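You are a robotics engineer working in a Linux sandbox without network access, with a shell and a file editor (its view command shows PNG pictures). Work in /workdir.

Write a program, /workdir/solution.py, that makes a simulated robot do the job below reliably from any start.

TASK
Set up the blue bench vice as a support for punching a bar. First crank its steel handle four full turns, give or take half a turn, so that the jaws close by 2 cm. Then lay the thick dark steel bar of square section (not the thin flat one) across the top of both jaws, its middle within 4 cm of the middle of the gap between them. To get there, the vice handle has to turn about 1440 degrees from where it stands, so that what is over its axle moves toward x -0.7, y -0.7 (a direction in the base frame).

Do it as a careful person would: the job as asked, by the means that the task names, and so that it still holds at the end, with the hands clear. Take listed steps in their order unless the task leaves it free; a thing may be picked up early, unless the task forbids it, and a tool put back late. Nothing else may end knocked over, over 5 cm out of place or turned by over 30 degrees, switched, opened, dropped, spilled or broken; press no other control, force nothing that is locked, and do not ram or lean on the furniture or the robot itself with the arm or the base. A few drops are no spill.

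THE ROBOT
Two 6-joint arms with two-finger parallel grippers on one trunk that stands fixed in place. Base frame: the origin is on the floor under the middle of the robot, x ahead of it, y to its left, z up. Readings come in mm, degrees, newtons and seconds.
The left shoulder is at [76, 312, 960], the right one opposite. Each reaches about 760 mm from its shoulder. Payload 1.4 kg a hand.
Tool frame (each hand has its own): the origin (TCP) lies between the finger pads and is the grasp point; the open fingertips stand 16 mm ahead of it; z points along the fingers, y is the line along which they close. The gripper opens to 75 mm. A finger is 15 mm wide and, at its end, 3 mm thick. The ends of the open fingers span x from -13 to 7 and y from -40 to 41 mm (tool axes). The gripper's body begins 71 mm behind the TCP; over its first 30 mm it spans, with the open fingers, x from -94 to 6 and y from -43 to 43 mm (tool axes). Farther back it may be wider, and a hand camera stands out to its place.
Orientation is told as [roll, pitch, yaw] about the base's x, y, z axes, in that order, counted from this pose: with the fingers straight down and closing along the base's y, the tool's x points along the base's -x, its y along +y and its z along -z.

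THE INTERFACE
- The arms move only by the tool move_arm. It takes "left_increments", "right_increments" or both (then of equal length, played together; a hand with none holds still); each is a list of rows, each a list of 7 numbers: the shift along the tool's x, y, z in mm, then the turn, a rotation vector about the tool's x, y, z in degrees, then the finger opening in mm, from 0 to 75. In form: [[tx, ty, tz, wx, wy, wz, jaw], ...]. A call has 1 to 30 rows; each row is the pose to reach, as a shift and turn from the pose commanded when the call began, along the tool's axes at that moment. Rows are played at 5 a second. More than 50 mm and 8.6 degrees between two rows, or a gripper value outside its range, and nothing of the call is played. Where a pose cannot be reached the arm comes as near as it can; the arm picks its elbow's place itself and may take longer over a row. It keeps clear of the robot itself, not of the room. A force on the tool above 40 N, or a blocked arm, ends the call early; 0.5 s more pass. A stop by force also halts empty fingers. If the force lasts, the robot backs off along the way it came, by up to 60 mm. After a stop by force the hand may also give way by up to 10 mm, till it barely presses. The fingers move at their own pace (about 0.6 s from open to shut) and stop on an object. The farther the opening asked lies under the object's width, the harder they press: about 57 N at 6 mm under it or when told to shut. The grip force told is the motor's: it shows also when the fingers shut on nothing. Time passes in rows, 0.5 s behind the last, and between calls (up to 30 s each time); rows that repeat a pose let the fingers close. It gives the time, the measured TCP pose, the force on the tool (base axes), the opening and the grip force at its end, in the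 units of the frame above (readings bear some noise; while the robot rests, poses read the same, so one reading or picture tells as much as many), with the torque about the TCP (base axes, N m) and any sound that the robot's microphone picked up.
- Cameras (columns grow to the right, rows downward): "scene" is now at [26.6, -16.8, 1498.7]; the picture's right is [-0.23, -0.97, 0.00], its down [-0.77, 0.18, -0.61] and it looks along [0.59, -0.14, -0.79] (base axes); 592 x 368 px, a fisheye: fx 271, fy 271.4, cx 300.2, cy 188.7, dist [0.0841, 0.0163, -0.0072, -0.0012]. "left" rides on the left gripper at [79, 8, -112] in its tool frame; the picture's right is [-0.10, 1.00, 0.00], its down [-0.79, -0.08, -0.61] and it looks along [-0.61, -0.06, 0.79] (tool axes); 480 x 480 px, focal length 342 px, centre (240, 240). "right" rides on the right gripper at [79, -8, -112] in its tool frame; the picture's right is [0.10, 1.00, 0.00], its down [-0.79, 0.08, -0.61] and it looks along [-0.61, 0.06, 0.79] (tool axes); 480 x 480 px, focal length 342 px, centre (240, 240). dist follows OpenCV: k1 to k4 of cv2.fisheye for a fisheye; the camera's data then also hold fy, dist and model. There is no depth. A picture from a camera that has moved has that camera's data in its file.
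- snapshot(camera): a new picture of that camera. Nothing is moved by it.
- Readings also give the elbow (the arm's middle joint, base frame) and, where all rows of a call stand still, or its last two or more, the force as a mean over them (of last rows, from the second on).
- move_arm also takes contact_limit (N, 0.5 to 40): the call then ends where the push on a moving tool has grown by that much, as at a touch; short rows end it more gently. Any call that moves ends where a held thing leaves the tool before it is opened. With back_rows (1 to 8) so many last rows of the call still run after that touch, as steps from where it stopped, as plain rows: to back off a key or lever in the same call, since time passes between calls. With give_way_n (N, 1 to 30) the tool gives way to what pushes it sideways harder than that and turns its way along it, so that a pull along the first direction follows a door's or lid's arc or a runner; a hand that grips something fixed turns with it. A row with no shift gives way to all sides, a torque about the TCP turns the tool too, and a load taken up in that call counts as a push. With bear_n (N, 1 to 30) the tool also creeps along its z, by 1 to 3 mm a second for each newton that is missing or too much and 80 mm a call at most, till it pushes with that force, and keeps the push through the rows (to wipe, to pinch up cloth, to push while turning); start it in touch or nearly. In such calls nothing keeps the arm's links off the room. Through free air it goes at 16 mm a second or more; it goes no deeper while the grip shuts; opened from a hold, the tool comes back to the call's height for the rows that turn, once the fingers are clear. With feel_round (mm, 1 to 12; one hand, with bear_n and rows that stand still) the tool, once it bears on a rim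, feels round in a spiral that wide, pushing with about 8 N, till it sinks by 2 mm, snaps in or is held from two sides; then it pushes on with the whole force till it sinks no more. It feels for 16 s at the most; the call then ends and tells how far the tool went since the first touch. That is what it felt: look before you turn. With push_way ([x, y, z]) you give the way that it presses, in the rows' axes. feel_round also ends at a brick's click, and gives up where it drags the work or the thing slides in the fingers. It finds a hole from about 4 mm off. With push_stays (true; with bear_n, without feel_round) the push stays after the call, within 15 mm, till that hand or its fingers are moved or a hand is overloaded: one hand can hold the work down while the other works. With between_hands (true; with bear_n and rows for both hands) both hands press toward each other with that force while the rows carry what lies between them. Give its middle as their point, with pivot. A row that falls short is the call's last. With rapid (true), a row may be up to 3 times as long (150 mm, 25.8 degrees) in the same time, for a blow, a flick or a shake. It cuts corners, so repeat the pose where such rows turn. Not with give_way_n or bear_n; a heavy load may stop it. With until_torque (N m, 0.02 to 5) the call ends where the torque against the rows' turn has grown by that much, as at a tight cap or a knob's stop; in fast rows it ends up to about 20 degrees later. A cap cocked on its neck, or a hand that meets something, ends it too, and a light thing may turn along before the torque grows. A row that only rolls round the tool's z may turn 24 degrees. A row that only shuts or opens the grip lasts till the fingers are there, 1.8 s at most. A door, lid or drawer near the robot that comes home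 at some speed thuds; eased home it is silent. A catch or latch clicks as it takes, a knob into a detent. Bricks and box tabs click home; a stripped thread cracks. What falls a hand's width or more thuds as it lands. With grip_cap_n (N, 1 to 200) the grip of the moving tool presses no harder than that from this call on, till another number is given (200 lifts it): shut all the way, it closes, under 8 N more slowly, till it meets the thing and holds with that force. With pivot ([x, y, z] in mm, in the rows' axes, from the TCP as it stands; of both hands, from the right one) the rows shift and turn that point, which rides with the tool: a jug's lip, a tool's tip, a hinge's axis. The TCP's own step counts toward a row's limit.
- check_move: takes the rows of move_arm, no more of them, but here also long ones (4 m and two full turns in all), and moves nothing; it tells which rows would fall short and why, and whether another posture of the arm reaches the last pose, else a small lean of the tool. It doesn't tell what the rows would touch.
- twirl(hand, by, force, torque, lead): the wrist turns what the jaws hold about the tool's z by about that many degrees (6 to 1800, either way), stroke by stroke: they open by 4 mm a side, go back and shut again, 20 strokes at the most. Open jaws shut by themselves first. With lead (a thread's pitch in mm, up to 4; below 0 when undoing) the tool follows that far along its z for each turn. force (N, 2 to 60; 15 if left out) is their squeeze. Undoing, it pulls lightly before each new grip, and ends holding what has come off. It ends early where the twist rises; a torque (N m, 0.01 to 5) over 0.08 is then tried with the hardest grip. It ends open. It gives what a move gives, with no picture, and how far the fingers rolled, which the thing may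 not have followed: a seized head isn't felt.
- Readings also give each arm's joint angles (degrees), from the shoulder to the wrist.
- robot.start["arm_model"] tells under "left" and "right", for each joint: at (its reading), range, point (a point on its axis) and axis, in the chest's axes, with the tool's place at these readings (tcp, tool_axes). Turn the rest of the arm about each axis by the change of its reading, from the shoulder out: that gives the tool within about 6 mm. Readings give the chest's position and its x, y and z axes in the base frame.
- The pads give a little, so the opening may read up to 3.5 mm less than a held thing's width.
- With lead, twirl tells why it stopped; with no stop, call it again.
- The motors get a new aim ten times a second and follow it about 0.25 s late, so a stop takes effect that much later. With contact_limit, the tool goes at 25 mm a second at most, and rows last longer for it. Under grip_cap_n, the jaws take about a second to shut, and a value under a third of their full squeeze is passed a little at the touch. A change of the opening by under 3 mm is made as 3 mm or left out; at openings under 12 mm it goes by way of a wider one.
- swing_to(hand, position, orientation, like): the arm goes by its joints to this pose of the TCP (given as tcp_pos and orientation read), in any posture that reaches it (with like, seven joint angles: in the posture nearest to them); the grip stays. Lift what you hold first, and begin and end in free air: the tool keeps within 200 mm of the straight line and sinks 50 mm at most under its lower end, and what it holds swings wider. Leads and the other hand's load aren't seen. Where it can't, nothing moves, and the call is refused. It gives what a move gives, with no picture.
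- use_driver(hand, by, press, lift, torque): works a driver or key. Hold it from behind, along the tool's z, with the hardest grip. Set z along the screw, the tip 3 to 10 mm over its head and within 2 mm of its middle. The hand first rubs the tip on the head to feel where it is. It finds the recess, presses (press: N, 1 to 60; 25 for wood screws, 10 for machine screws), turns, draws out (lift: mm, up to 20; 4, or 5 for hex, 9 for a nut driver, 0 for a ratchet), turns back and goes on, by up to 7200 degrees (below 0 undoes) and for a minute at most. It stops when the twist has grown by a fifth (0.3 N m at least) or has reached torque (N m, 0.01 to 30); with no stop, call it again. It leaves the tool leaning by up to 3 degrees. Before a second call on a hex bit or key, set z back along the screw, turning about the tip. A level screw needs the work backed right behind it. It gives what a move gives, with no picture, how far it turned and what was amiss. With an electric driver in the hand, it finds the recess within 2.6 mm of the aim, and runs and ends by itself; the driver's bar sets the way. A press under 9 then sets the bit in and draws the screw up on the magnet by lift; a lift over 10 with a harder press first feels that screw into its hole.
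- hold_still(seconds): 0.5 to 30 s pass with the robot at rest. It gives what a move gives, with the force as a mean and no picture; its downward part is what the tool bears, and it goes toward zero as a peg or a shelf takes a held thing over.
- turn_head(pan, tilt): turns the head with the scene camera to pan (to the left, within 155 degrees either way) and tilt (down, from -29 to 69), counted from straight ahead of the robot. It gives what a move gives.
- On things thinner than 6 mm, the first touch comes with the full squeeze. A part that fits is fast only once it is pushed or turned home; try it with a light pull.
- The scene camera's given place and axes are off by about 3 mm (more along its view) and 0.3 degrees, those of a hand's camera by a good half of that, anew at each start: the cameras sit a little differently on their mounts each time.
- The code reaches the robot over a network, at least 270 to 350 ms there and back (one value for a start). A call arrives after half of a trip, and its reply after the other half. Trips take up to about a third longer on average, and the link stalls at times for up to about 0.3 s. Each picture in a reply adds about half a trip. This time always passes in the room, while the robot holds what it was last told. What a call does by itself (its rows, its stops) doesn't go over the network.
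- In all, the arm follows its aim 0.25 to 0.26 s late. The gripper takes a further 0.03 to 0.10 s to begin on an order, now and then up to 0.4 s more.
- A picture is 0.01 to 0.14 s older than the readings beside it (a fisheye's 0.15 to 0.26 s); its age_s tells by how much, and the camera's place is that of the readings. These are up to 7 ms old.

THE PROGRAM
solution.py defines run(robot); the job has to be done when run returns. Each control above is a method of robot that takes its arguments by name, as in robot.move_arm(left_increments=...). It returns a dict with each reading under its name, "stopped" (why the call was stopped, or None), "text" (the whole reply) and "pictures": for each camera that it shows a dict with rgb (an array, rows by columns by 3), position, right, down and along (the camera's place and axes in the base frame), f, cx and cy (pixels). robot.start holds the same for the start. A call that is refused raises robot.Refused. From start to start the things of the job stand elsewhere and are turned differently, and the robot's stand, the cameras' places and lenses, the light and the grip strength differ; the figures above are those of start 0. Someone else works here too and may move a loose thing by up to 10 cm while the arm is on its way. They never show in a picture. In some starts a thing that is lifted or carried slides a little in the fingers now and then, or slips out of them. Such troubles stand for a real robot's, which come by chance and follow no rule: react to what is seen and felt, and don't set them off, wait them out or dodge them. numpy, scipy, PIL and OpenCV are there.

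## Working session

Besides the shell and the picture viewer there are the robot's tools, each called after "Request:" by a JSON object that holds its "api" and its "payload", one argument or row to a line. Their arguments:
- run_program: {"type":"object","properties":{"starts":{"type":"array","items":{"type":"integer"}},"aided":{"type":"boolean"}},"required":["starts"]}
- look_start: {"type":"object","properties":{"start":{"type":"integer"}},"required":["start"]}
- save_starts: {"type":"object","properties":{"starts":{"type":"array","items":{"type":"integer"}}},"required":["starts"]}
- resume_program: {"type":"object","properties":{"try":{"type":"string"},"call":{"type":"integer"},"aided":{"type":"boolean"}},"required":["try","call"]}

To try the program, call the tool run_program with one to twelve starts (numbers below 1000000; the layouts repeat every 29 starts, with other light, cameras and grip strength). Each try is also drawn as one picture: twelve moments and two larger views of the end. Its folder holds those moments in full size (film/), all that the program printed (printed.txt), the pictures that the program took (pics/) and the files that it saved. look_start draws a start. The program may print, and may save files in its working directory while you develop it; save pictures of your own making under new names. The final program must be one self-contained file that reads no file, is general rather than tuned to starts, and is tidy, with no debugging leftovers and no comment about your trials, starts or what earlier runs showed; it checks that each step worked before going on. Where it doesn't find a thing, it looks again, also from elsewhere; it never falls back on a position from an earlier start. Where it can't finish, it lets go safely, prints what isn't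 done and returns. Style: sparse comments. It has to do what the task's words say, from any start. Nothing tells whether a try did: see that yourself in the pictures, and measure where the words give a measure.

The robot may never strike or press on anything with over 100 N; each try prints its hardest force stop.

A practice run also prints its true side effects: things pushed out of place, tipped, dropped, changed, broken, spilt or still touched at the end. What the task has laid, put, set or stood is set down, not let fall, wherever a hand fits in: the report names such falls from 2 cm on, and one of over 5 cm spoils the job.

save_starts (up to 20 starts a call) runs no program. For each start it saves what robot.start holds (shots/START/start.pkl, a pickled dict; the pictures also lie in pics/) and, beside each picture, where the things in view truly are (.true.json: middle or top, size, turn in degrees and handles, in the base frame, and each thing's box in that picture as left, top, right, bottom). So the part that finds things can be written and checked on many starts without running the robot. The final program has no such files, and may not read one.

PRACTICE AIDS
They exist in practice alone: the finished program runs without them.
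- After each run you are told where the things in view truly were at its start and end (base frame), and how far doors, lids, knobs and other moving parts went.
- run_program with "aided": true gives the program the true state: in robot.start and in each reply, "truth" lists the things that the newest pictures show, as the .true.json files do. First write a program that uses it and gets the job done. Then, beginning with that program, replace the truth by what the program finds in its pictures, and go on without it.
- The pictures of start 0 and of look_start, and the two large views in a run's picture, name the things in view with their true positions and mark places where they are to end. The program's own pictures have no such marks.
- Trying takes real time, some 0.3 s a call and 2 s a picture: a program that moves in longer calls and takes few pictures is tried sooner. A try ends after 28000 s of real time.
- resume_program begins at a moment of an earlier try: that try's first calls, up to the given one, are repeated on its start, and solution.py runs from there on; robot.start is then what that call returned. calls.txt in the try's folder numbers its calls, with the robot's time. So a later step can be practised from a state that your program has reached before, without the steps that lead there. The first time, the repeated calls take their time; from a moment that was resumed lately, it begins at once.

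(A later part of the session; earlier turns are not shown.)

View /tmp/a.png

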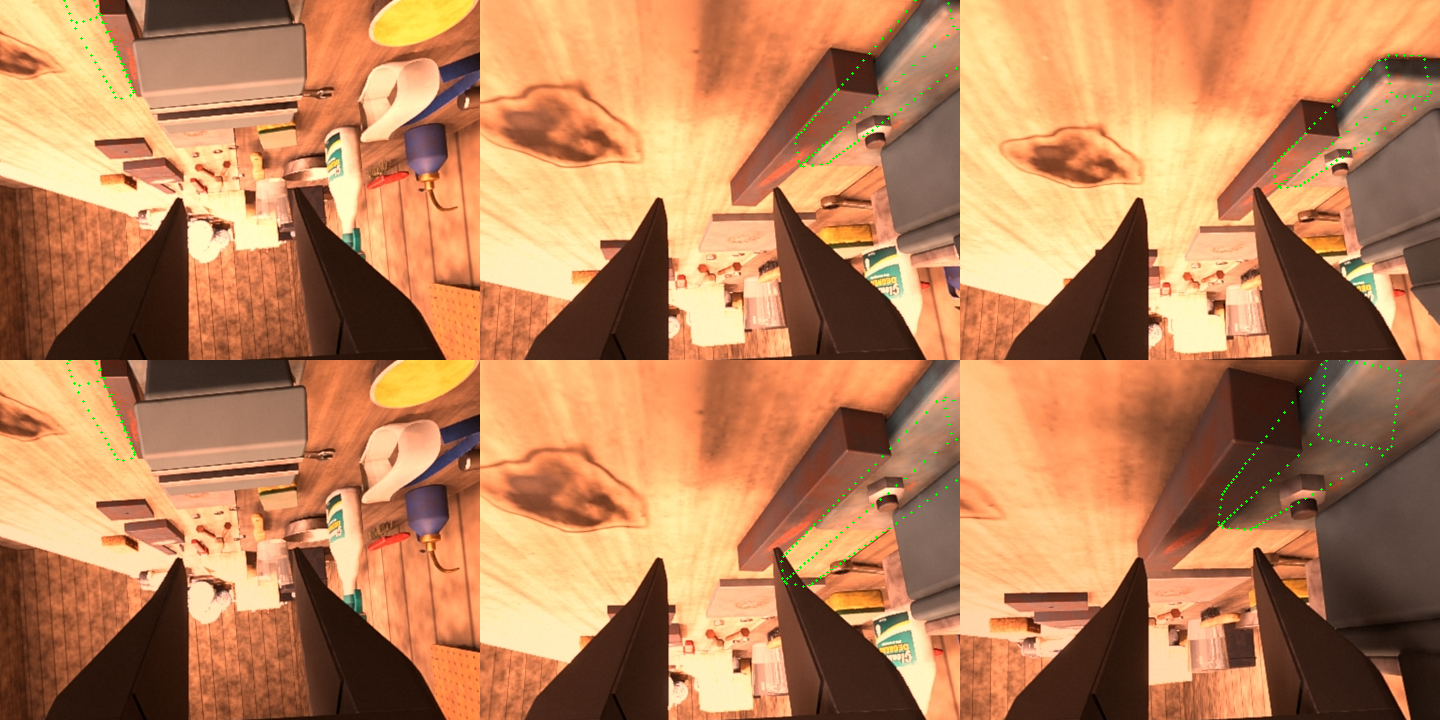

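```bash
cd /workdir && wc -l src/*.py solution.py && cat src/00_head.py src/10_shapes.py src/20_views.py
```

```text
    76 src/00_head.py
   111 src/10_shapes.py
   277 src/20_views.py
    77 src/30_kin.py
   262 src/40_arm.py
   175 src/50_crank.py
   322 src/60_bar.py
    94 src/90_run.py
  1387 solution.py
  2781 total
"""Crank a bench vice four turns shut, then lay the square steel bar across its jaws.

Lengths are in mm, angles in degrees. The vice's own axes start on its axle at the face of the
open jaw: x runs along the screw into the vice, z is up.
"""
from contextlib import suppress
from itertools import product

import cv2
import numpy as np
from numpy.lib.stride_tricks import sliding_window_view
from scipy.spatial.transform import Rotation

TURNS = 4
LEAD = 5.0
BENCH_Z = 760.0
BENCH_EDGE = 56.0
AXLE_HEIGHT = 50.0
JAW_TOP = 78.0
MOVING_FACE, FIXED_FACE = 47.6, 81.0
ROD_X, ROD_SIDES = -20.5, 16
BAR_LENGTH, BAR_SIDE, BAR_WEIGHT = 150.0, 22.0, 5.6

X, Y, Z = np.eye(3)
DOWN = np.diag([-1.0, 1.0, -1.0])
JOINT_STIFFNESS = np.array([85.0, 85.0, 85.0, 12.0, 12.0, 12.0])


class Trouble(Exception):
    pass


def unit(v):
    return np.asarray(v, float) / np.linalg.norm(v)


def rot(axis, degrees):
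    x, y, z = axis
    K = np.array([[0, -z, y], [z, 0, -x], [-y, x, 0]])
    a = np.radians(degrees)[..., None, None]
    return np.eye(3) + np.sin(a) * K + (1 - np.cos(a)) * K @ K


def apply(R, v):
    return (R @ np.asarray(v, float)[..., None])[..., 0]


def rotvec(R):
    return np.degrees(cv2.Rodrigues(R)[0].ravel())


def turned(vector):
    return cv2.Rodrigues(np.radians(vector))[0]


def wrap(degrees, period=360):
    return (degrees + period / 2) % period - period / 2


def heading(v):
    v = np.asarray(v)
    return np.degrees(np.arctan2(v[..., 1], v[..., 0]))


def grid(*ranges):
    return np.array(list(product(*ranges)), float).T


def short_of(value, wanted, scale):
    return (np.maximum(wanted - value, 0) / scale) ** 2


def tool_axes(reply, side):
    return Rotation.from_euler("xyz", reply[side + "_orientation"], degrees=True).as_matrix() @ DOWN


# ---- shapes of the things ----

def block(x, half, z, painted, top_x=None, top_half=None):
    def level(x, h, z):
        return np.array([[x[0], -h, z], [x[1], -h, z], [x[1], h, z], [x[0], h, z]], float)
    return level(x, half, z[0]), level(top_x or x, top_half or half, z[1]), painted


def rod(a, b, radius, side):
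    angles = np.linspace(0, 2 * np.pi, ROD_SIDES, endpoint=False)
    ring = radius * (np.outer(np.cos(angles), side) + np.outer(np.sin(angles), np.cross(unit(b - a), side)))
    return a + ring, b + ring, False


def vice_solids(travel=0.0, angle=0.0):
    c, d = ROD_X * X, rot(X, angle) @ Y
    moving = [
        rod(-33.9 * X, 2 * X, 13.1, d), rod(c - 71.9 * d, c + 71.9 * d, 4.9, X),
        rod(c + 71.9 * d, c + 80.6 * d, 7.7, X), rod(c - 71.9 * d, c - 80.6 * d, 7.7, X),
        block((1, 30.8), 28.9, (-22.4, 55.4), True, top_half=39.4),
        block((1, 40.8), 49.7, (55.4, JAW_TOP), True, (19.8, 40.8)),
        block((40.8, MOVING_FACE), 49.7, (55.4, JAW_TOP), False),
        block((30.8, 110), 19.3, (-21.3, 16.2), False)]
    fixed = [
        block((FIXED_FACE, 87.8), 49.7, (55.4, JAW_TOP), False),
        block((87.8, 129.1), 49.7, (55.4, JAW_TOP), True, (87.8, 109.7)),
        block((95.7, 140.5), 35.3, (30.8, 55.4), True, (95.7, 130.6), 43.7),
        block((95.8, 184), 33.5, (-40.1, 30.8), True, top_half=34.1),
        block((147.9, 182.3), 27.9, (30.8, 39.5), False),
        block((81.8, 208.6), 74.8, (-AXLE_HEIGHT, -40.1), True)]
    return [(a + travel * X, b + travel * X, painted) for a, b, painted in moving] + fixed


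def bar_solids():
    return [block((-BAR_LENGTH / 2, BAR_LENGTH / 2), BAR_SIDE / 2, (-BAR_SIDE / 2, BAR_SIDE / 2), True)]


def corners(solids):
    return np.concatenate([np.r_[a, b] for a, b, _ in solids])


class Shape:
    """Faces and edges of convex solids, each given by two outlines; `cue` weighs (light, blue) for their paint."""

    def __init__(self, solids, cue):
        self.cue, self.corners = np.array(cue, np.float32), corners(solids)
        self.painted = np.array([painted for _, _, painted in solids])
        faces, edges, self.first, base = [], [], [], 0
        for outline, _, _ in solids:
            n, f = len(outline), len(faces)
            self.first.append(f)
            faces += [(b, b + n // 3, b + 2 * n // 3, b) for b in (base, base + n)]
            for k in range(n):
                i, j, side = base + k, base + (k + 1) % n, f + 2 + k
                faces.append((i, j, j + n, i + n))
                edges += [(i, j, f, side, 0), (i + n, j + n, f + 1, side, 0),
                          (i, i + n, side, f + 2 + (k - 1) % n, n > 4)]
            base += 2 * n
        self.faces, self.edges, self.outward = np.array(faces), np.array(edges), 1.0
        owner = np.searchsorted(self.first, np.arange(len(faces)), "right") - 1
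        middles = np.array([np.r_[a, b].mean(0) for a, b, _ in solids])
        normal, offset = self.planes(self.corners)
        self.outward = np.sign(offset - (normal * middles[owner]).sum(1))

    def planes(self, V):
        a, b, c, d = V[self.faces.T]
        normal = np.cross(c - a, d - b)
        normal *= (self.outward / np.linalg.norm(normal, axis=1))[:, None]
        return normal, (normal * a).sum(1)

    def cast(self, V, rays, shrink=0.0):
        """How far along each ray from the camera the first solid begins, and which one it is."""
        normal, offset = self.planes(V)
        slope = rays @ normal.T + 1e-9
        t = (offset - shrink) / slope
        enter = np.maximum.reduceat(np.where(slope < 0, t, 0), self.first, axis=1)
        leave = np.minimum.reduceat(np.where(slope > 0, t, np.inf), self.first, axis=1)
        enter[enter >= leave] = np.inf
        return enter.min(1), enter.argmin(1)

    def outline(self, V, view, gap=3.0):
        """Points on the visible edges as (corner, corner, share), with their pixels and normals."""
        facing = self.planes(V)[1] < 0
        i, j, f, g, smooth = self.edges.T
        seen = np.where(smooth, facing[f] ^ facing[g], facing[f] | facing[g]) & (np.minimum(V[i, 2], V[j, 2]) > 10)
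        i, j = i[seen], j[seen]
        along = view.project(V[j]) - view.project(V[i])
        length = np.linalg.norm(along, axis=1) + 1e-9
        count = np.round(length / gap).astype(int).clip(1, 200)
        edge = np.repeat(np.arange(len(i)), count)
        t = ((np.arange(len(edge)) - (np.cumsum(count) - count)[edge] + 0.5) / count[edge])[:, None]
        points = V[i[edge]] + t * (V[j[edge]] - V[i[edge]])
        free = self.cast(V, points, 0.2)[0] > 1
        edge = edge[free]
        normal = along[edge, ::-1] * [1, -1] / length[edge, None]
        return (i[edge], j[edge], t[free]), view.project(points[free]), normal

    def patches(self, V, view, uv, normal):
        """Pixels beside the edges: those on the paint and those off it."""
        uv = np.concatenate([uv + s * normal for s in (-7, -3, 3, 7)])
        depth, solid = self.cast(V, view.rays(uv))
        on = np.isfinite(depth) & self.painted[solid]
        return uv[on], uv[~on]


VICE = Shape(vice_solids(), (0.0, 1.0))
HANDLE = Shape([(a, b, k > 0) for k, (a, b, _) in enumerate(vice_solids()[:4])], (0.0, 0.0))
BAR = Shape(bar_solids(), (-1.0, 5.0))
BAR_EDGES = Shape(bar_solids(), (0.0, 0.0))


# ---- pictures ----

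def sample(image, uv):
    uv = np.asarray(uv, np.float32)
    if uv.size == 0:
        return np.zeros(uv.shape[:-1] + image.shape[2:], np.float32)
    u, v = np.atleast_2d(uv[..., 0]), np.atleast_2d(uv[..., 1])
    return cv2.remap(image, u, v, cv2.INTER_LINEAR).reshape(uv.shape[:-1] + image.shape[2:])


def blur(image, sigma):
    return cv2.GaussianBlur(image, (0, 0), sigma)


def camera_axes(picture):
    return Rotation.from_matrix([picture["right"], picture["down"], picture["along"]]).as_matrix()


class View:
    """A pinhole picture as light and blueness, with a mask of where it shows the room."""

    def __init__(self, rgb, axes, position, f, centre, clear):
        self.rgb, self.axes, self.position, self.f, self.centre = rgb, axes, position, f, np.array(centre)
        self.clear = clear.astype(np.float32)
        r, g, b = np.log(rgb.astype(np.float32) + 12).transpose(2, 0, 1)
        self.tone = np.dstack([blur((r + g + b) / 3, 0.8), 1.5 * blur((g + b) / 2 - r, 1.0)])
        self.stacks = {}

    def local(self, points):
        return (points - self.position) @ self.axes.T

    def project(self, points):
        return self.f * points[..., :2] / np.maximum(points[..., 2:], 1e-3) + self.centre

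    def rays(self, uv):
        return np.concatenate([(uv - self.centre) / self.f, np.ones(uv.shape[:-1] + (1,))], -1)

    def on_level(self, uv, z):
        ray = self.rays(np.asarray(uv, float)) @ self.axes
        return self.position + ray * (z - self.position[2]) / ray[..., 2:]

    def hide(self, solid):
        """Mask out the convex solid with these corners."""
        hull = cv2.convexHull(self.project(self.local(np.array(solid))).clip(-9999, 9999).astype(np.int32))
        cv2.fillConvexPoly(self.clear, hull, 0)
        cv2.polylines(self.clear, [hull], True, 0, 13)
        self.stacks = {}

    def stack(self, shape, cell):
        """Coarse maps: edge strength in eight directions, the shape's paint cue, and the mask."""
        if (shape, cell) not in self.stacks:
            gx, gy = (cv2.Sobel(self.tone, cv2.CV_32F, *order) / 4 for order in ((1, 0), (0, 1)))
            slopes = [np.linalg.norm(np.cos(a) * gx + np.sin(a) * gy, axis=2) for a in np.arange(8) * np.pi / 8]
            slopes = [(s / (s + 0.15)).astype(np.float32) for s in slopes]
            near = np.ones((cell + 1 - cell % 2,) * 2, np.uint8)
            maps = [cv2.dilate((slopes[k] - slopes[k - 4]).clip(0), near) for k in range(8)]
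            maps = [m * self.clear + 0.2 * (1 - self.clear) for m in maps]
            maps += [self.tone @ shape.cue * self.clear, self.clear]
            self.stacks[shape, cell] = np.array([blur(m, 0.6 * cell)[::cell, ::cell] for m in maps])
        return self.stacks[shape, cell]


def overhead(picture, scale=2.0):
    """A picture redrawn as if its camera looked straight down on the bench."""
    position = np.array(picture["position"])
    x, y = np.meshgrid(np.arange(1000, 0, -scale), np.arange(900, -900, -scale), indexing="ij")
    ray = (np.dstack([x, y, np.full_like(x, BENCH_Z)]) - position) @ camera_axes(picture).T
    r = np.hypot(ray[..., 0], ray[..., 1]) + 1e-9
    angle = np.minimum(np.arctan2(r, ray[..., 2]), 1.3)
    if "dist" in picture:
        k = angle * (1 + sum(c * angle ** (2 * n + 2) for n, c in enumerate(picture["dist"]))) / r
    else:
        k = np.tan(angle) / r
    u = (picture["f"] * k * ray[..., 0] + picture["cx"] - 0.5).astype(np.float32)
    v = (picture.get("fy", picture["f"]) * k * ray[..., 1] + picture["cy"] - 0.5).astype(np.float32)
    height, width = picture["rgb"].shape[:2]
    clear = (u > 1) & (u < width - 2) & (v > 1) & (v < height - 2) & (angle < 1.05)
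    return View(cv2.remap(picture["rgb"], u, v, cv2.INTER_CUBIC), np.array([-Y, -X, -Z]), position,
                (position[2] - BENCH_Z) / scale, (np.array([900, 1000]) - position[1::-1]) / scale, clear)


def hand_view(picture, mount, opening):
    """A hand camera's picture in the tool's axes, with the gripper masked out."""
    rgb = picture["rgb"]
    view = View(rgb, *mount, picture["f"], (picture["cx"] - 0.5, picture["cy"] - 0.5), np.ones(rgb.shape[:2]))
    sections = ((16, (-9, 6), 3), (-61, (-70, 6), 24))
    for side in (-1, 1):
        view.hide([(x, side * (opening / 2 + y), z) for z, xs, thick in sections for x in xs for y in (0, thick)])
    view.hide(list(product((-94, 8), (-90, 90), (-100, -61))))
    return view


# ---- fitting shapes to pictures ----

def best_shift(view, shape, V, reach, cell):
    """The shift in pixels, up to `reach`, that best lays the shape on the picture, and its score."""
    stack, n = view.stack(shape, cell), int(reach / cell)
    _, uv, normal = shape.outline(V, view, 2.0 * cell)
    if len(uv) < 8:
        return -np.inf, np.zeros(2)
    on, off = shape.patches(V, view, uv, normal)
    low = np.round(uv.min(0) / cell).astype(int).clip(-200, 600) - n - 5
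    high = np.round(uv.max(0) / cell).astype(int).clip(-200, 600) + n + 6
    size = np.array(stack.shape[:0:-1])
    a, b = low.clip(0, size), high.clip(0, size)
    if (a >= b).any():
        return -np.inf, np.zeros(2)
    part = np.zeros((10, *(high - low)[::-1]), np.float32)
    part[:8] = 0.2
    part[:, a[1] - low[1]:b[1] - low[1], a[0] - low[0]:b[0] - low[0]] = stack[:, a[1]:b[1], a[0]:b[0]]
    windows = sliding_window_view(part, (2 * n + 1,) * 2, (1, 2))

    def total(layer, points):
        at = (np.round(points / cell).astype(int) - low - n).clip(0, np.array(windows.shape[2:0:-1]) - 1)
        return windows[layer, at[:, 1], at[:, 0]].sum(0)

    direction = np.round(np.arctan2(normal[:, 1], normal[:, 0]) * 8 / np.pi).astype(int) % 8
    seen_on, seen_off = total(9, on), total(9, off)
    contrast = total(8, on) / (seen_on + 1e-3) - total(8, off) / (seen_off + 1e-3)
    score = total(direction, uv) / len(uv) + 0.5 * np.tanh(1.5 * contrast) * seen_on / max(len(on), 1)
    row, column = np.unravel_index(score.argmax(), score.shape)
    return score[row, column], cell * (np.array([column, row]) - n)


def nearest_edges(view, uv, normal, spread):
    """For each point, how far along its normal the picture has an edge, and how clear that is."""
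    steps = np.arange(-2 * spread - 2, 2 * spread + 2.1, 0.5)
    line = uv[:, None] + steps[:, None] * normal[:, None]
    along = normal[:, None, ::-1] * [1, -1]
    tone = sum(sample(view.tone, line + s * along) for s in (-1.5, 0, 1.5)) / 3
    slope = np.linalg.norm(tone[:, 4:] - tone[:, :-4], axis=2)
    before, here, after, steps = slope[:, :-2], slope[:, 1:-1], slope[:, 2:], steps[3:-3]
    clear = sample(view.clear, line)[:, 3:-3] > 0.99
    peak = (here >= before) & (here > after) & clear
    best = np.arange(len(uv)), (peak * here / (here + 0.1) * np.exp(-0.5 * (steps / spread) ** 2)).argmax(1)
    a, b, c = before[best], here[best], after[best]
    offset = steps[best[1]] + 0.25 * ((a - c) / np.minimum(a - 2 * b + c, -1e-6)).clip(-1, 1)
    return offset, peak[best] * b ** 2 / (b ** 2 + 0.08 ** 2), clear[:, len(steps) // 2]


class Fit:
    """Parameters x for which the corners place(x) match the picture, held near `mean` by `sigma`."""

    def __init__(self, view, shape, place, x, mean, sigma, spreads=(4, 3, 2, 2, 1.5, 1, 1)):
        self.view, self.shape, self.place, self.spreads = view, shape, place, spreads
        self.x, self.mean, self.sigma = (np.array(v, float) for v in (x, mean, sigma))
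        self.edges = self.contrast = self.seen = self.stretch = self.score = 0.0
        if all(self.improve(spread) for spread in spreads):
            self.judge()

    def improve(self, spread):
        view, prior = self.view, self.sigma ** -2
        (i, j, t), uv, normal = self.shape.outline(view.local(self.place(self.x)), view)
        if len(uv) < 8:
            return False
        offset, weight, _ = nearest_edges(view, uv, normal, spread)
        weight = 0.3 * weight / (1 + (offset / spread) ** 2)
        nudged = [view.local(self.place(self.x + d)) for d in 0.01 * np.eye(len(self.x))]
        J = np.array([((view.project(V[i] + t * (V[j] - V[i])) - uv) * normal).sum(1) / 0.01 for V in nudged])
        pull = J @ (weight * offset) + prior * (self.mean - self.x)
        self.x += np.linalg.solve(J * weight @ J.T + np.diag(prior), pull)
        return True

    def judge(self):
        view, V = self.view, self.view.local(self.place(self.x))
        _, uv, normal = self.shape.outline(V, view)
        if len(uv) < 8:
            return
        offset, weight, clear = nearest_edges(view, uv, normal, 1.5)
        on, off = (p[sample(view.clear, p) > 0.99] for p in self.shape.patches(V, view, uv, normal))
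        if min(len(on), len(off), clear.sum()) >= 8:
            self.seen = clear.mean()
            self.edges = (weight * np.exp(-0.5 * (offset / 1.2) ** 2))[clear].mean()
            step = np.median(sample(view.tone, on), 0) - np.median(sample(view.tone, off), 0)
            self.contrast = step @ self.shape.cue
            self.stretch = np.linalg.norm((self.x - self.mean) / self.sigma)
            self.score = self.edges + 0.3 * np.tanh(2 * self.contrast) - 0.003 * self.stretch ** 2

    def retried(self, changes):
        """The best of this fit and those begun at x plus each of the changes."""
        others = [Fit(self.view, self.shape, self.place, self.x + change, self.mean, self.sigma, self.spreads)
                  for change in changes]
        return max([self] + others, key=lambda fit: fit.score)


def level_pose(x, z):
    return np.array([x[0], x[1], z]), rot(Z, x[2])


def put(points, p, R):
    return p + points @ R.T


def peaks(score, count, apart):
    tops = np.argwhere((score == cv2.dilate(score, np.ones((apart, apart), np.uint8))) & (score > 0))
    return tops[np.argsort(-score[tuple(tops.T)])[:count], ::-1]


def fit_level(view, shape, z, guesses, reach):
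    """The best fit of an upright thing at height z, from guesses of (x, y, yaw)."""
    def place(x):
        return put(shape.corners, *level_pose(x, z))

    tried = []
    for guess in guesses:
        score, shift = best_shift(view, shape, view.local(place(guess)), reach, 2)
        middle = place(guess).mean(0)
        moved = view.on_level(view.project(view.local(middle)) + shift, middle[2]) - middle
        tried.append((score, guess + moved * [1, 1, 0]))
    tried.sort(key=lambda entry: -entry[0])
    fits = sorted((Fit(view, shape, place, x, x, (30, 30, 20)) for _, x in tried[:12]), key=lambda fit: -fit.score)
    nudges = np.array([(6, 0, 0), (12, 0, 0), (20, 0, 0), (0, 7, 0), (0, 14, 0), (0, 4, 5), (0, -4, 5)])
    fits = [fit.retried(np.r_[nudges, -nudges] @ rot(Z, fit.x[2]).T) for fit in fits[:3]]
    return max(fits, key=lambda fit: fit.score, default=None)


def find_vice(view):
    blue = view.tone[..., 1] * view.clear
    near, wide = (blur(blue, sigma) / (blur(view.clear, sigma) + 1e-3) for sigma in (14, 40))
    guesses = []
    for pixel in peaks((near - wide) * view.clear, 5, 41):
        middle = view.on_level(pixel, BENCH_Z + 80)
        guesses += [np.r_[(middle - 85 * rot(Z, yaw) @ X)[:2], yaw] for yaw in range(-180, 180, 10)]
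    fit = fit_level(view, VICE, BENCH_Z + AXLE_HEIGHT, guesses, 30)
    return fit if fit and fit.edges > 0.47 and fit.contrast > 0.2 and fit.seen > 0.8 else None


def dark_strips(view, room):
    """Guesses of (x, y, yaw) where the bench has a dark strip of about the bar's size."""
    local = np.dstack(np.meshgrid(np.arange(-50, 520, 4), np.arange(-620, 500, 4), BAR_SIDE / 2 - AXLE_HEIGHT))
    places = room.world(local)
    pixels = view.project(view.local(places))
    cue = sample(view.tone @ BAR.cue, pixels)
    offsets, yaws = 4 * np.dstack(np.meshgrid(np.arange(-24, 25), np.arange(-24, 25), 0)), np.arange(0, 180, 6)
    responses = []
    for yaw in yaws:
        along, across, _ = (offsets @ rot(Z, yaw)).transpose(2, 0, 1)
        parts = [(abs(along - middle) < 24) * np.exp(-0.5 * ((across - aside) / 4) ** 2)
                 for middle in (-48, 0, 48) for aside in (0, -24, 24)]
        means = np.reshape([cv2.filter2D(cue, -1, part / part.sum()) for part in parts], (3, 3, *cue.shape))
        responses.append(np.tanh(means[:, :1] - means[:, 1:]).mean((0, 1)) - 0.5 * means[:, 0].std(0))
    beside = view.clear.copy()
    cv2.fillConvexPoly(beside, cv2.convexHull(view.project(view.local(room.vice())).astype(np.int32)), 0)
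    on_bench = (local[..., 0] > BENCH_EDGE - 5) & (local[..., 0] < 420) & (places[..., 0] > 180)
    allowed = on_bench & (sample(beside, pixels) > 0.5)
    best = yaws[np.argmax(responses, 0)] + room.yaw
    return [np.r_[places[row, column, :2], best[row, column] + change]
            for column, row in peaks(np.max(responses, 0) * allowed, 18, 9) for change in (-3, 3)]


def fit_hand(view, shape, place, p, R, more=(), more_sigma=(), slack=1.0):
    """Fit where a hand thought to be at (p, R) truly is to a thing whose corners are place(more).

    The fit's x holds the hand's turn and shift, then `more`.
    """
    def seen(x):
        return (place(x[6:]) - p - x[3:6]) @ turned(x[:3]) @ R

    camera, along = p + R @ view.position, R @ view.axes[2]
    mean, sigma = np.r_[np.zeros(6), more], np.r_[[3.5 * slack] * 3, [9 * slack] * 3, more_sigma]

    def swung(Q, depth):
        return np.r_[rotvec(Q), camera + Q @ (p - camera + depth * along) - p, more]

    tried = []
    for roll, depth in product((-7, -3.5, 0, 3.5, 7), (-14, 0, 14)):
        Q = rot(along, roll * slack)
        V = view.local(seen(swung(Q, depth * slack)))
        score, shift = best_shift(view, shape, V, 80 * slack, 4)
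        uv = view.project(V.mean(0)).clip(100, 380)
        before, after = (unit(Q @ R @ (view.rays(pixel) @ view.axes)) for pixel in (uv, uv + shift))
        tried.append((score, swung(turned(np.degrees(np.cross(after, before))) @ Q, depth * slack)))
    tried.sort(key=lambda entry: -entry[0])
    fits = [Fit(view, shape, seen, x, mean, sigma, (8, 6, 4, 3, 2, 2, 1.5, 1, 1)) for _, x in tried[:5]]
    return max(fits, key=lambda fit: fit.score)
```

```bash
cd /workdir && cat src/60_bar.py && cat dev/replay2.py && ls runs | tail -30
```

```text
# ---- the bar ----

BAR_ON_BENCH = BENCH_Z + BAR_SIDE / 2
BAR_ON_JAWS = BENCH_Z + AXLE_HEIGHT + JAW_TOP + BAR_SIDE / 2
GRIP_POINT = np.array([-3.0, 0.0, 7.0])
WIDE_OPEN = 46.0
LAID_WITHIN = 24.0


def gap_middle(room, along=0.0):
    """Where the bar's middle belongs, as (x, y, z, yaw)."""
    middle = room.world([(MOVING_FACE + room.travel + FIXED_FACE) / 2 + along, 0, 0])
    return np.r_[middle[:2], BAR_ON_JAWS, room.yaw]


def jaw_spots(room):
    return [(gap_middle(room, along), (along / 6) ** 2) for along in (0, -10)]


def bench_spots(room):
    """Places near the bench's front edge, where a hand can lean far without its camera touching."""
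    return [(np.r_[room.world([BENCH_EDGE + 72, aside, 0])[:2], BAR_ON_BENCH, room.yaw + yaw], 0.0)
            for aside, yaw in product((-170, -230, -290), (-25, 0, 25))]


def bar_pose(bar):
    return bar[:3], rot(Z, bar[3])


def holds():
    """Poses of the hand in the bar's axes, with the fingertips just over its underside, and their costs."""
    lean, offset = grid(range(-25, 61, 5), (-24, -12, 0, 12))
    R = rot(Y, -lean) @ DOWN
    p = np.outer(offset, X) - R @ GRIP_POINT
    p[:, 2] = 1.5 - BAR_SIDE / 2 - np.minimum(R[:, 2] @ [5, 0, 16], R[:, 2] @ [-11, 0, 16])
    end_out_of_view = short_of(lean - offset, 15, 7)
    return p, R, (offset / 12) ** 2 + (lean / 40) ** 2 + end_out_of_view


def backed(p, R):
    """The pose from which the hand comes down on the bar."""
    return p + 22 * Z - 28 * R[..., 2], R


def hand_poses(room, arm, bar, hold_p, hold_R, picking, pitches=(0,), like=None):
    """For each hold, the best pose of the hand on a bar lying there, and its cost; hand axes near `like` are cheaper."""
    rolls, yaws = ((-12, 0, 12), (-20, -10, 0, 10, 20)) if picking else ((-6, 0, 6), (-12, -6, 0, 6, 12))
    flip, yaw, roll, pitch = grid((0, 180), yaws, rolls, pitches)
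    B = rot(Z, bar[3] + flip + yaw) @ rot(X, roll) @ rot(Y, pitch)
    rise = abs(np.sin(np.radians(roll))) * (WIDE_OPEN / 2 - 6 if picking else BAR_SIDE / 2)
    p, R = bar[:3] + np.outer(rise, Z) + apply(B, hold_p[:, None]), B @ hold_R[:, None]
    q, margin = arm.reach(p, R)
    margin = np.minimum(margin, arm.reach(*backed(p, R))[1] + 3)
    cost = strain(margin) + short_of(margin, 28, 8)
    cost += (yaw / (12 if picking else 7)) ** 2 + (roll / (7 if picking else 4)) ** 2 + (pitch / 3) ** 2
    if like is not None:
        cost += (degrees_off(R[..., 1], like[:, 1]) / 60) ** 2
    cost = room.cramp(arm, q, cost, 24, jaw=WIDE_OPEN, skip=2 if arm.held is None else 7)
    best = np.arange(len(p)), cost.argmin(1)
    return p[best], R[best], cost[best]


def plan_move(room, arms, bar, whim):
    """Arm, grasp and spots for the next move: onto the jaws, or first to where a hand can take it there."""
    hold_p, hold_R, awkward = holds()
    awkward = awkward + whim(len(awkward))

    def costs(arm, spot, picking):
        return hand_poses(room, arm, spot, hold_p, hold_R, picking)[2]

    laying = {arm: np.min([costs(arm, spot, False) + extra for spot, extra in jaw_spots(room)], 0) for arm in arms}
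    ends = [(jaw_spots(room), laying)]
    for spot, _ in bench_spots(room):
        rest = min((awkward + costs(arm, spot, True) + laying[arm]).min() for arm in arms)
        if np.isfinite(rest):
            ends.append(([(spot, 0.0)], {arm: costs(arm, spot, False) + rest + 3 for arm in arms}))
    options = []
    for arm in arms:
        p, R, picking = hand_poses(room, arm, bar, hold_p, hold_R, True)
        for spots, ending in ends:
            cost = awkward + picking + ending[arm]
            k = cost.argmin()
            options.append((cost[k], arm, (p[k], R[k]), (hold_p[k], hold_R[k]), spots))
    cost, *move = min(options, key=lambda option: option[0])
    if np.isinf(cost):
        raise Trouble("no hand can take the bar from where it lies")
    return move


def inverse_pose(p, R):
    return -R.T @ p, R.T


def find_bar(view, room):
    """The bar as (x, y, z, yaw), on the jaws or on the bench."""
    middle = gap_middle(room)[[0, 1, 3]]
    guesses = [middle + room.axes @ [0, aside, yaw] for aside, yaw in product((-36, -12, 12, 36), range(-42, 43, 6))]
    on_jaws = fit_level(view, BAR_EDGES, BAR_ON_JAWS, guesses, 12)
    on_bench = fit_level(view, BAR, BAR_ON_BENCH, dark_strips(view, room), 12)
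    SHOW("head bar", on_jaws)
    SHOW("head bar", on_bench)
    found = [(fit.edges - least, np.r_[fit.x[:2], z, fit.x[2]])
             for fit, z, least, contrast in ((on_jaws, BAR_ON_JAWS, 0.53, 0.0), (on_bench, BAR_ON_BENCH, 0.61, 0.6))
             if fit and fit.edges > least and fit.seen > 0.8 and fit.contrast >= contrast]
    return max(found, key=lambda entry: entry[0], default=(0, None))[1]


def is_laid(room, bar):
    miss = bar - gap_middle(room)
    return np.linalg.norm(miss[:3]) < LAID_WITHIN and abs(wrap(miss[3], 180)) < 22


class Carry:
    """One move of the bar by one hand."""

    def __init__(self, room, arm):
        self.room, self.arm, self.taken = room, arm, arm.held

    def move(self, bar, grasp, hold, spots):
        """Take the bar to the best of the spots; tells whether it is then seen to lie right on the jaws."""
        arm = self.arm
        arm.jaw, self.taken = WIDE_OPEN, inverse_pose(*hold)
        if spots[0][0][2] != BAR_ON_JAWS:
            self.lay(spots if self.pick(bar, grasp) else bench_spots(self.room))
            return False
        landing = self.landing(spots, self.taken)
        if not any(self.room.sight(arm, view, 1.0) for view in self.jaw_views(landing)):
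            raise Trouble("the hand camera doesn't make out the jaws")
        bearings = arm.shift, arm.twist
        if not self.pick(bar, grasp):
            self.lay(bench_spots(self.room))
            return False
        arm.shift, arm.twist = bearings
        self.lay(spots, landing[1])
        return self.inspect()

    def jaw_views(self, near):
        """Pictures of the jaws from poses close to this one."""
        room, arm = self.room, self.arm
        pitch, yaw = grid(range(-20, 21, 10), range(-30, 31, 15))
        marks = np.r_[grid((room.travel + 18, 108), (-48, 48), (JAW_TOP - 45, JAW_TOP)).T,
                      grid((0, BAR_LENGTH), (0,), (JAW_TOP + BAR_SIDE,)).T]

        def extra(p, R, line):
            return ((np.linalg.norm(p - near[0], axis=1) / 120) ** 2 + (degrees_off(R[..., 2], near[1][:, 2]) / 20) ** 2
                    + short_of(degrees_off(line, Z), 120, 10))

        tilted = rot(Z, yaw) @ near[1] @ rot(Y, pitch)
        for pose in room.viewpoints(arm, tilted, room.world(marks), extra, (200, 250, 300))[:3]:
            room.go(arm, *pose)
            yield arm.look()

    def sight(self, view, bar, slack):
        """Fit the hand's place and the lying bar's to a hand picture; gives the bar's."""
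        def place(x):
            return put(BAR.corners, *level_pose(x, bar[2]))

        shape = BAR if bar[2] == BAR_ON_BENCH else BAR_EDGES
        fit = fit_hand(view, shape, place, *self.arm.pose, bar[[0, 1, 3]], (6, 6, 4), slack)
        fit = fit.retried(np.outer((-12, 12), np.r_[np.zeros(6), rot(Z, bar[3])[:2, 0], 0]))
        SHOW("bar", fit)
        if fit.edges < 0.63 or fit.seen < 0.45 or fit.stretch > 4.2:
            return None
        self.arm.adopt(fit)
        return np.r_[fit.x[6:8], bar[2], fit.x[8]]

    def holding(self):
        return BAR_SIDE - 6 < self.arm.opening < BAR_SIDE + 4

    def check_hold(self):
        """Make sure that the bar is in the hand, and see how it sits there."""
        if not self.holding():
            raise Trouble("the bar isn't held by its sides")
        p, R = self.taken

        def pose(x):
            Q = R @ turned(x[:3]) @ R.T
            return GRIP_POINT + Q @ (p + R @ x[3:] - GRIP_POINT), Q @ R

        fit = Fit(self.arm.look(), BAR_EDGES, lambda x: put(BAR.corners, *pose(x)), np.zeros(6), np.zeros(6),
                  (1.5, 5, 1.5, 8, 2, 3), (6, 4, 3, 2, 1.5, 1, 1))
        fit = fit.retried([(0, tilt, 0, along, 0, 0) for tilt, along in product((-12, -6, 0, 6, 12), (-12, 0, 12))])
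        SHOW("hold", fit)
        if fit.edges > 0.7:
            self.arm.held = pose(fit.x)

    def descend(self, p, R):
        """Bring the open fingers down beside the bar, resting lightly; gives how far above p they stay."""
        arm = self.arm
        free = arm.follow([(p, R)], 3.5)
        miss, give = p - arm.pose[0], arm.kin.give(arm.q)[0][2, 2]
        if free and np.linalg.norm(miss) > 3:
            free = arm.follow([(p + 0.8 * miss * min(1, 4 * give / np.linalg.norm(miss)), R)], 3.5)
        short = max(arm.pose[0][2] - p[2], 0)
        if not free or np.linalg.norm(p - arm.pose[0]) > 18:
            raise Trouble("the fingers didn't get down beside the bar")
        arm.follow([(p + short * Z, R)], 3.5)
        return short

    def pick(self, bar, grasp):
        """Lift the bar; tells whether the fingers got a deep grip on it."""
        room, arm = self.room, self.arm
        middle, axes = bar_pose(bar)
        relative = axes.T @ (grasp[0] - middle), axes.T @ grasp[1]

        def grasp_at(bar):
            middle, axes = bar_pose(bar)
            return middle + axes @ relative[0], axes @ relative[1]

        def extra(p, R, line):
            return ((np.linalg.norm(p - grasp[0], axis=1) / 90) ** 2 + (degrees_off(R[..., 2], grasp[1][:, 2]) / 20) ** 2
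                    + short_of(degrees_off(line, Z), 125, 10))

        tilted = grasp[1] @ rot(Y, np.array([-30, -20, -10, 0, 10, 20]))
        for pose in room.viewpoints(arm, tilted, put(BAR.corners, middle, axes), extra)[:2]:
            room.go(arm, *pose)
            seen = self.sight(arm.look(), bar, 1.0)
            if seen is not None:
                break
        else:
            raise Trouble("the bar is no longer where it was seen")
        room.bar = seen
        room.go(arm, *backed(*grasp_at(seen)))
        arm.settle(*backed(*grasp_at(seen)))
        bar = self.sight(arm.look(), seen, 0.5)
        if bar is None:
            raise Trouble("the bar is no longer under the hand")
        p, R = grasp_at(bar)
        arm.settle(*backed(p, R))
        short = self.descend(p, R)
        arm.grip(0.0)
        if not self.holding():
            raise Trouble("the fingers didn't close on the bar's sides")
        self.taken = self.taken[0] - max(short - 3, 0) * R[2], self.taken[1]
        arm.held, arm.load, room.bar = self.taken, BAR_WEIGHT, None
        p, R = arm.pose
        arm.follow([(p + 50 * Z, R)], 8)
        self.check_hold()
        return short < 10

    def landing(self, spots, held, like=None):
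        """The hand's pose that lays the bar, sitting so in the fingers, on the best of the spots."""
        hold_p, hold_R = inverse_pose(*held)
        options, pitches = [], range(-12, 13, 3)
        for spot, extra in spots:
            p, R, cost = hand_poses(self.room, self.arm, spot, hold_p[None], hold_R[None], False, pitches, like)
            options.append((cost[0] + extra, p[0], R[0]))
        cost, p, R = min(options, key=lambda option: option[0])
        if np.isinf(cost):
            raise Trouble("the bar can't be laid flat as it sits in the hand")
        return p, R

    def lay(self, spots, like=None):
        """Set the bar down on the best of the spots and let go."""
        room, arm, z = self.room, self.arm, spots[0][0][2]
        p, R = self.landing(spots, arm.held, like)
        for _ in range(3):
            room.go(arm, p + 45 * Z, R)
            self.check_hold()
            p, R = self.landing(spots, arm.held, R)
            near = np.linalg.norm((p - arm.pose[0])[:2]) < 55 and np.linalg.norm(rotvec(R @ arm.pose[1].T)) < 35
            if near:
                break
        if not near or not arm.settle(p + 24 * Z, R, 10):
            raise Trouble("the bar didn't get over its place")
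        if not self.lower(p, R, 22 if z == BAR_ON_JAWS else 60):
            arm.follow([(p + 40 * Z, R)], 8)
            raise Trouble("nothing bears the bar where it should lie")
        middle, along = put(arm.held[0], *arm.pose), arm.pose[1] @ arm.held[1] @ X
        room.bar = np.r_[middle[:2], z, heading(along)]
        self.let_go()

    def lower(self, p, R, deepest):
        """Lower the hand to this pose and on below it; tells whether something then bears the bar."""
        arm = self.arm
        arm.follow([(p, R)], 4)
        arm.load = -1.0
        for depth in range(0, deepest + 40, 12):
            height = arm.pose[0][2]
            arm.follow([(p - depth * Z, R)], 4)
            TRACE2("down", depth, arm.pose[0] - p)
            if arm.pose[0][2] < p[2] - deepest or arm.opening < 8:
                break
            if height - arm.pose[0][2] < 3:
                return True
        arm.load = BAR_WEIGHT * (arm.opening > 8)
        return False

    def let_go(self):
        arm = self.arm
        arm.held, arm.load = None, 0.0
        p, R = arm.pose
        arm.follow([(p, R)], 8)
        arm.grip(WIDE_OPEN)
        arm.follow([(p + 30 * Z - 10 * R[:, 2], R), (p + 45 * Z - 30 * R[:, 2], R)], 10)

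    def inspect(self):
        """Measure the laid bar against the vice in one picture; tells whether it lies right."""
        room, arm = self.room, self.arm
        for view in self.jaw_views(arm.pose):
            seen = self.sight(view, room.bar, 0.7)
            if seen is None:
                continue
            outline = put(put(BAR.corners, *bar_pose(seen)), *inverse_pose(*arm.pose))
            view.hide(outline)
            if room.sight(arm, view, 1.0, least_seen=0.2):
                outline = put(outline, *arm.pose)
                TRACE2("inspect", outline.mean(0), heading(outline[1] - outline[0]), outline[1][2] - outline[0][2])
                return is_laid(room, np.r_[outline.mean(0), heading(outline[1] - outline[0])])
        return False

    def give_up(self):
        """Leave the hand empty and clear, with the bar set down on the bench if it is still held."""
        arm = self.arm
        for _ in range(2):
            if arm.held is not None and self.holding():
                with suppress(Trouble):
                    self.lay(bench_spots(self.room))
                    return
        if arm.held is not None and arm.opening > 8:
            self.lower(*arm.pose, 250)
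        self.let_go()
import sys,json,pickle,glob,os,numpy as np,cv2,importlib
from PIL import Image
sys.path.insert(0,'/workdir/dev')
S=importlib.import_module(sys.argv[1])
np.set_printoptions(precision=1,suppress=True,linewidth=200)
run='runs/031_start5036'
def pic(n):
    d=json.load(open(f'{run}/pics/{n}.json')); d['rgb']=np.array(Image.open(f'{run}/pics/{n}.png').convert('RGB')); return d
start,L,F=pickle.load(open('runs/025_start3029/log.pkl','rb'))
class Rb: pass
rb=Rb(); rb.start=start
arms={s:S.Arm(rb,s) for s in ('left','right')}
names=[os.path.basename(f)[:-4] for f in sorted(glob.glob(run+'/pics/*.png'))]
sc=[i for i,n in enumerate(names) if 'scene' in n]
room=S.Room(*S.find_vice(S.overhead(pic(names[sc[1]]))).x); room.travel=20; room.angle=1440
last={}
_r=S.Fit.retried
def rr(s,c): last['f']=_r(s,c); return last['f']
S.Fit.retried=rr
ims=[]
for n in names[sc[2]:sc[2]+int(sys.argv[2])]:
    d=pic(n)
    if 'scene' in n:
        bar=S.find_bar(S.overhead(d),room); print(n,bar); [a.forget() for a in arms.values()]; continue
    arm=arms[n[4:]]; R=S.camera_axes(d).T@arm.mount[0]; arm.R=R; arm.p=np.array(d['position'])-R@arm.mount[1]
    v=S.hand_view(d,arm.mount,46); r=S.Carry(room,arm).sight(v,bar,1.0); f=last['f']
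    print('  ',n,r is not None,f.x,'e%.2f c%.2f seen%.2f st%.2f'%(f.edges,f.contrast,f.seen,f.stretch))
    im=d['rgb'].copy()
    for u in f.shape.outline(v.local(f.place(f.x)),v,8)[1]: cv2.circle(im,tuple(int(x) for x in u),1,(0,255,0),-1)
    ims.append(im)
Image.fromarray(np.vstack([np.hstack([i[:360] for i in ims[k:k+3]]) for k in (0,3)])).save('/tmp/a.png')
027_start4007
027_start4008
027_start4009
027_start4010
027_start4011
027_start4013
027_start4014
027_start4015
027_start4017
027_start4018
027_start4019
028_start4017
029_start4017
030_start4003
030_start4009
030_start4016
030_start4017
030_start4029
031_start5032
031_start5033
031_start5034
031_start5035
031_start5036
031_start5037
031_start5038
031_start5039
031_start5040
031_start5041
031_start5042
031_start5043
```

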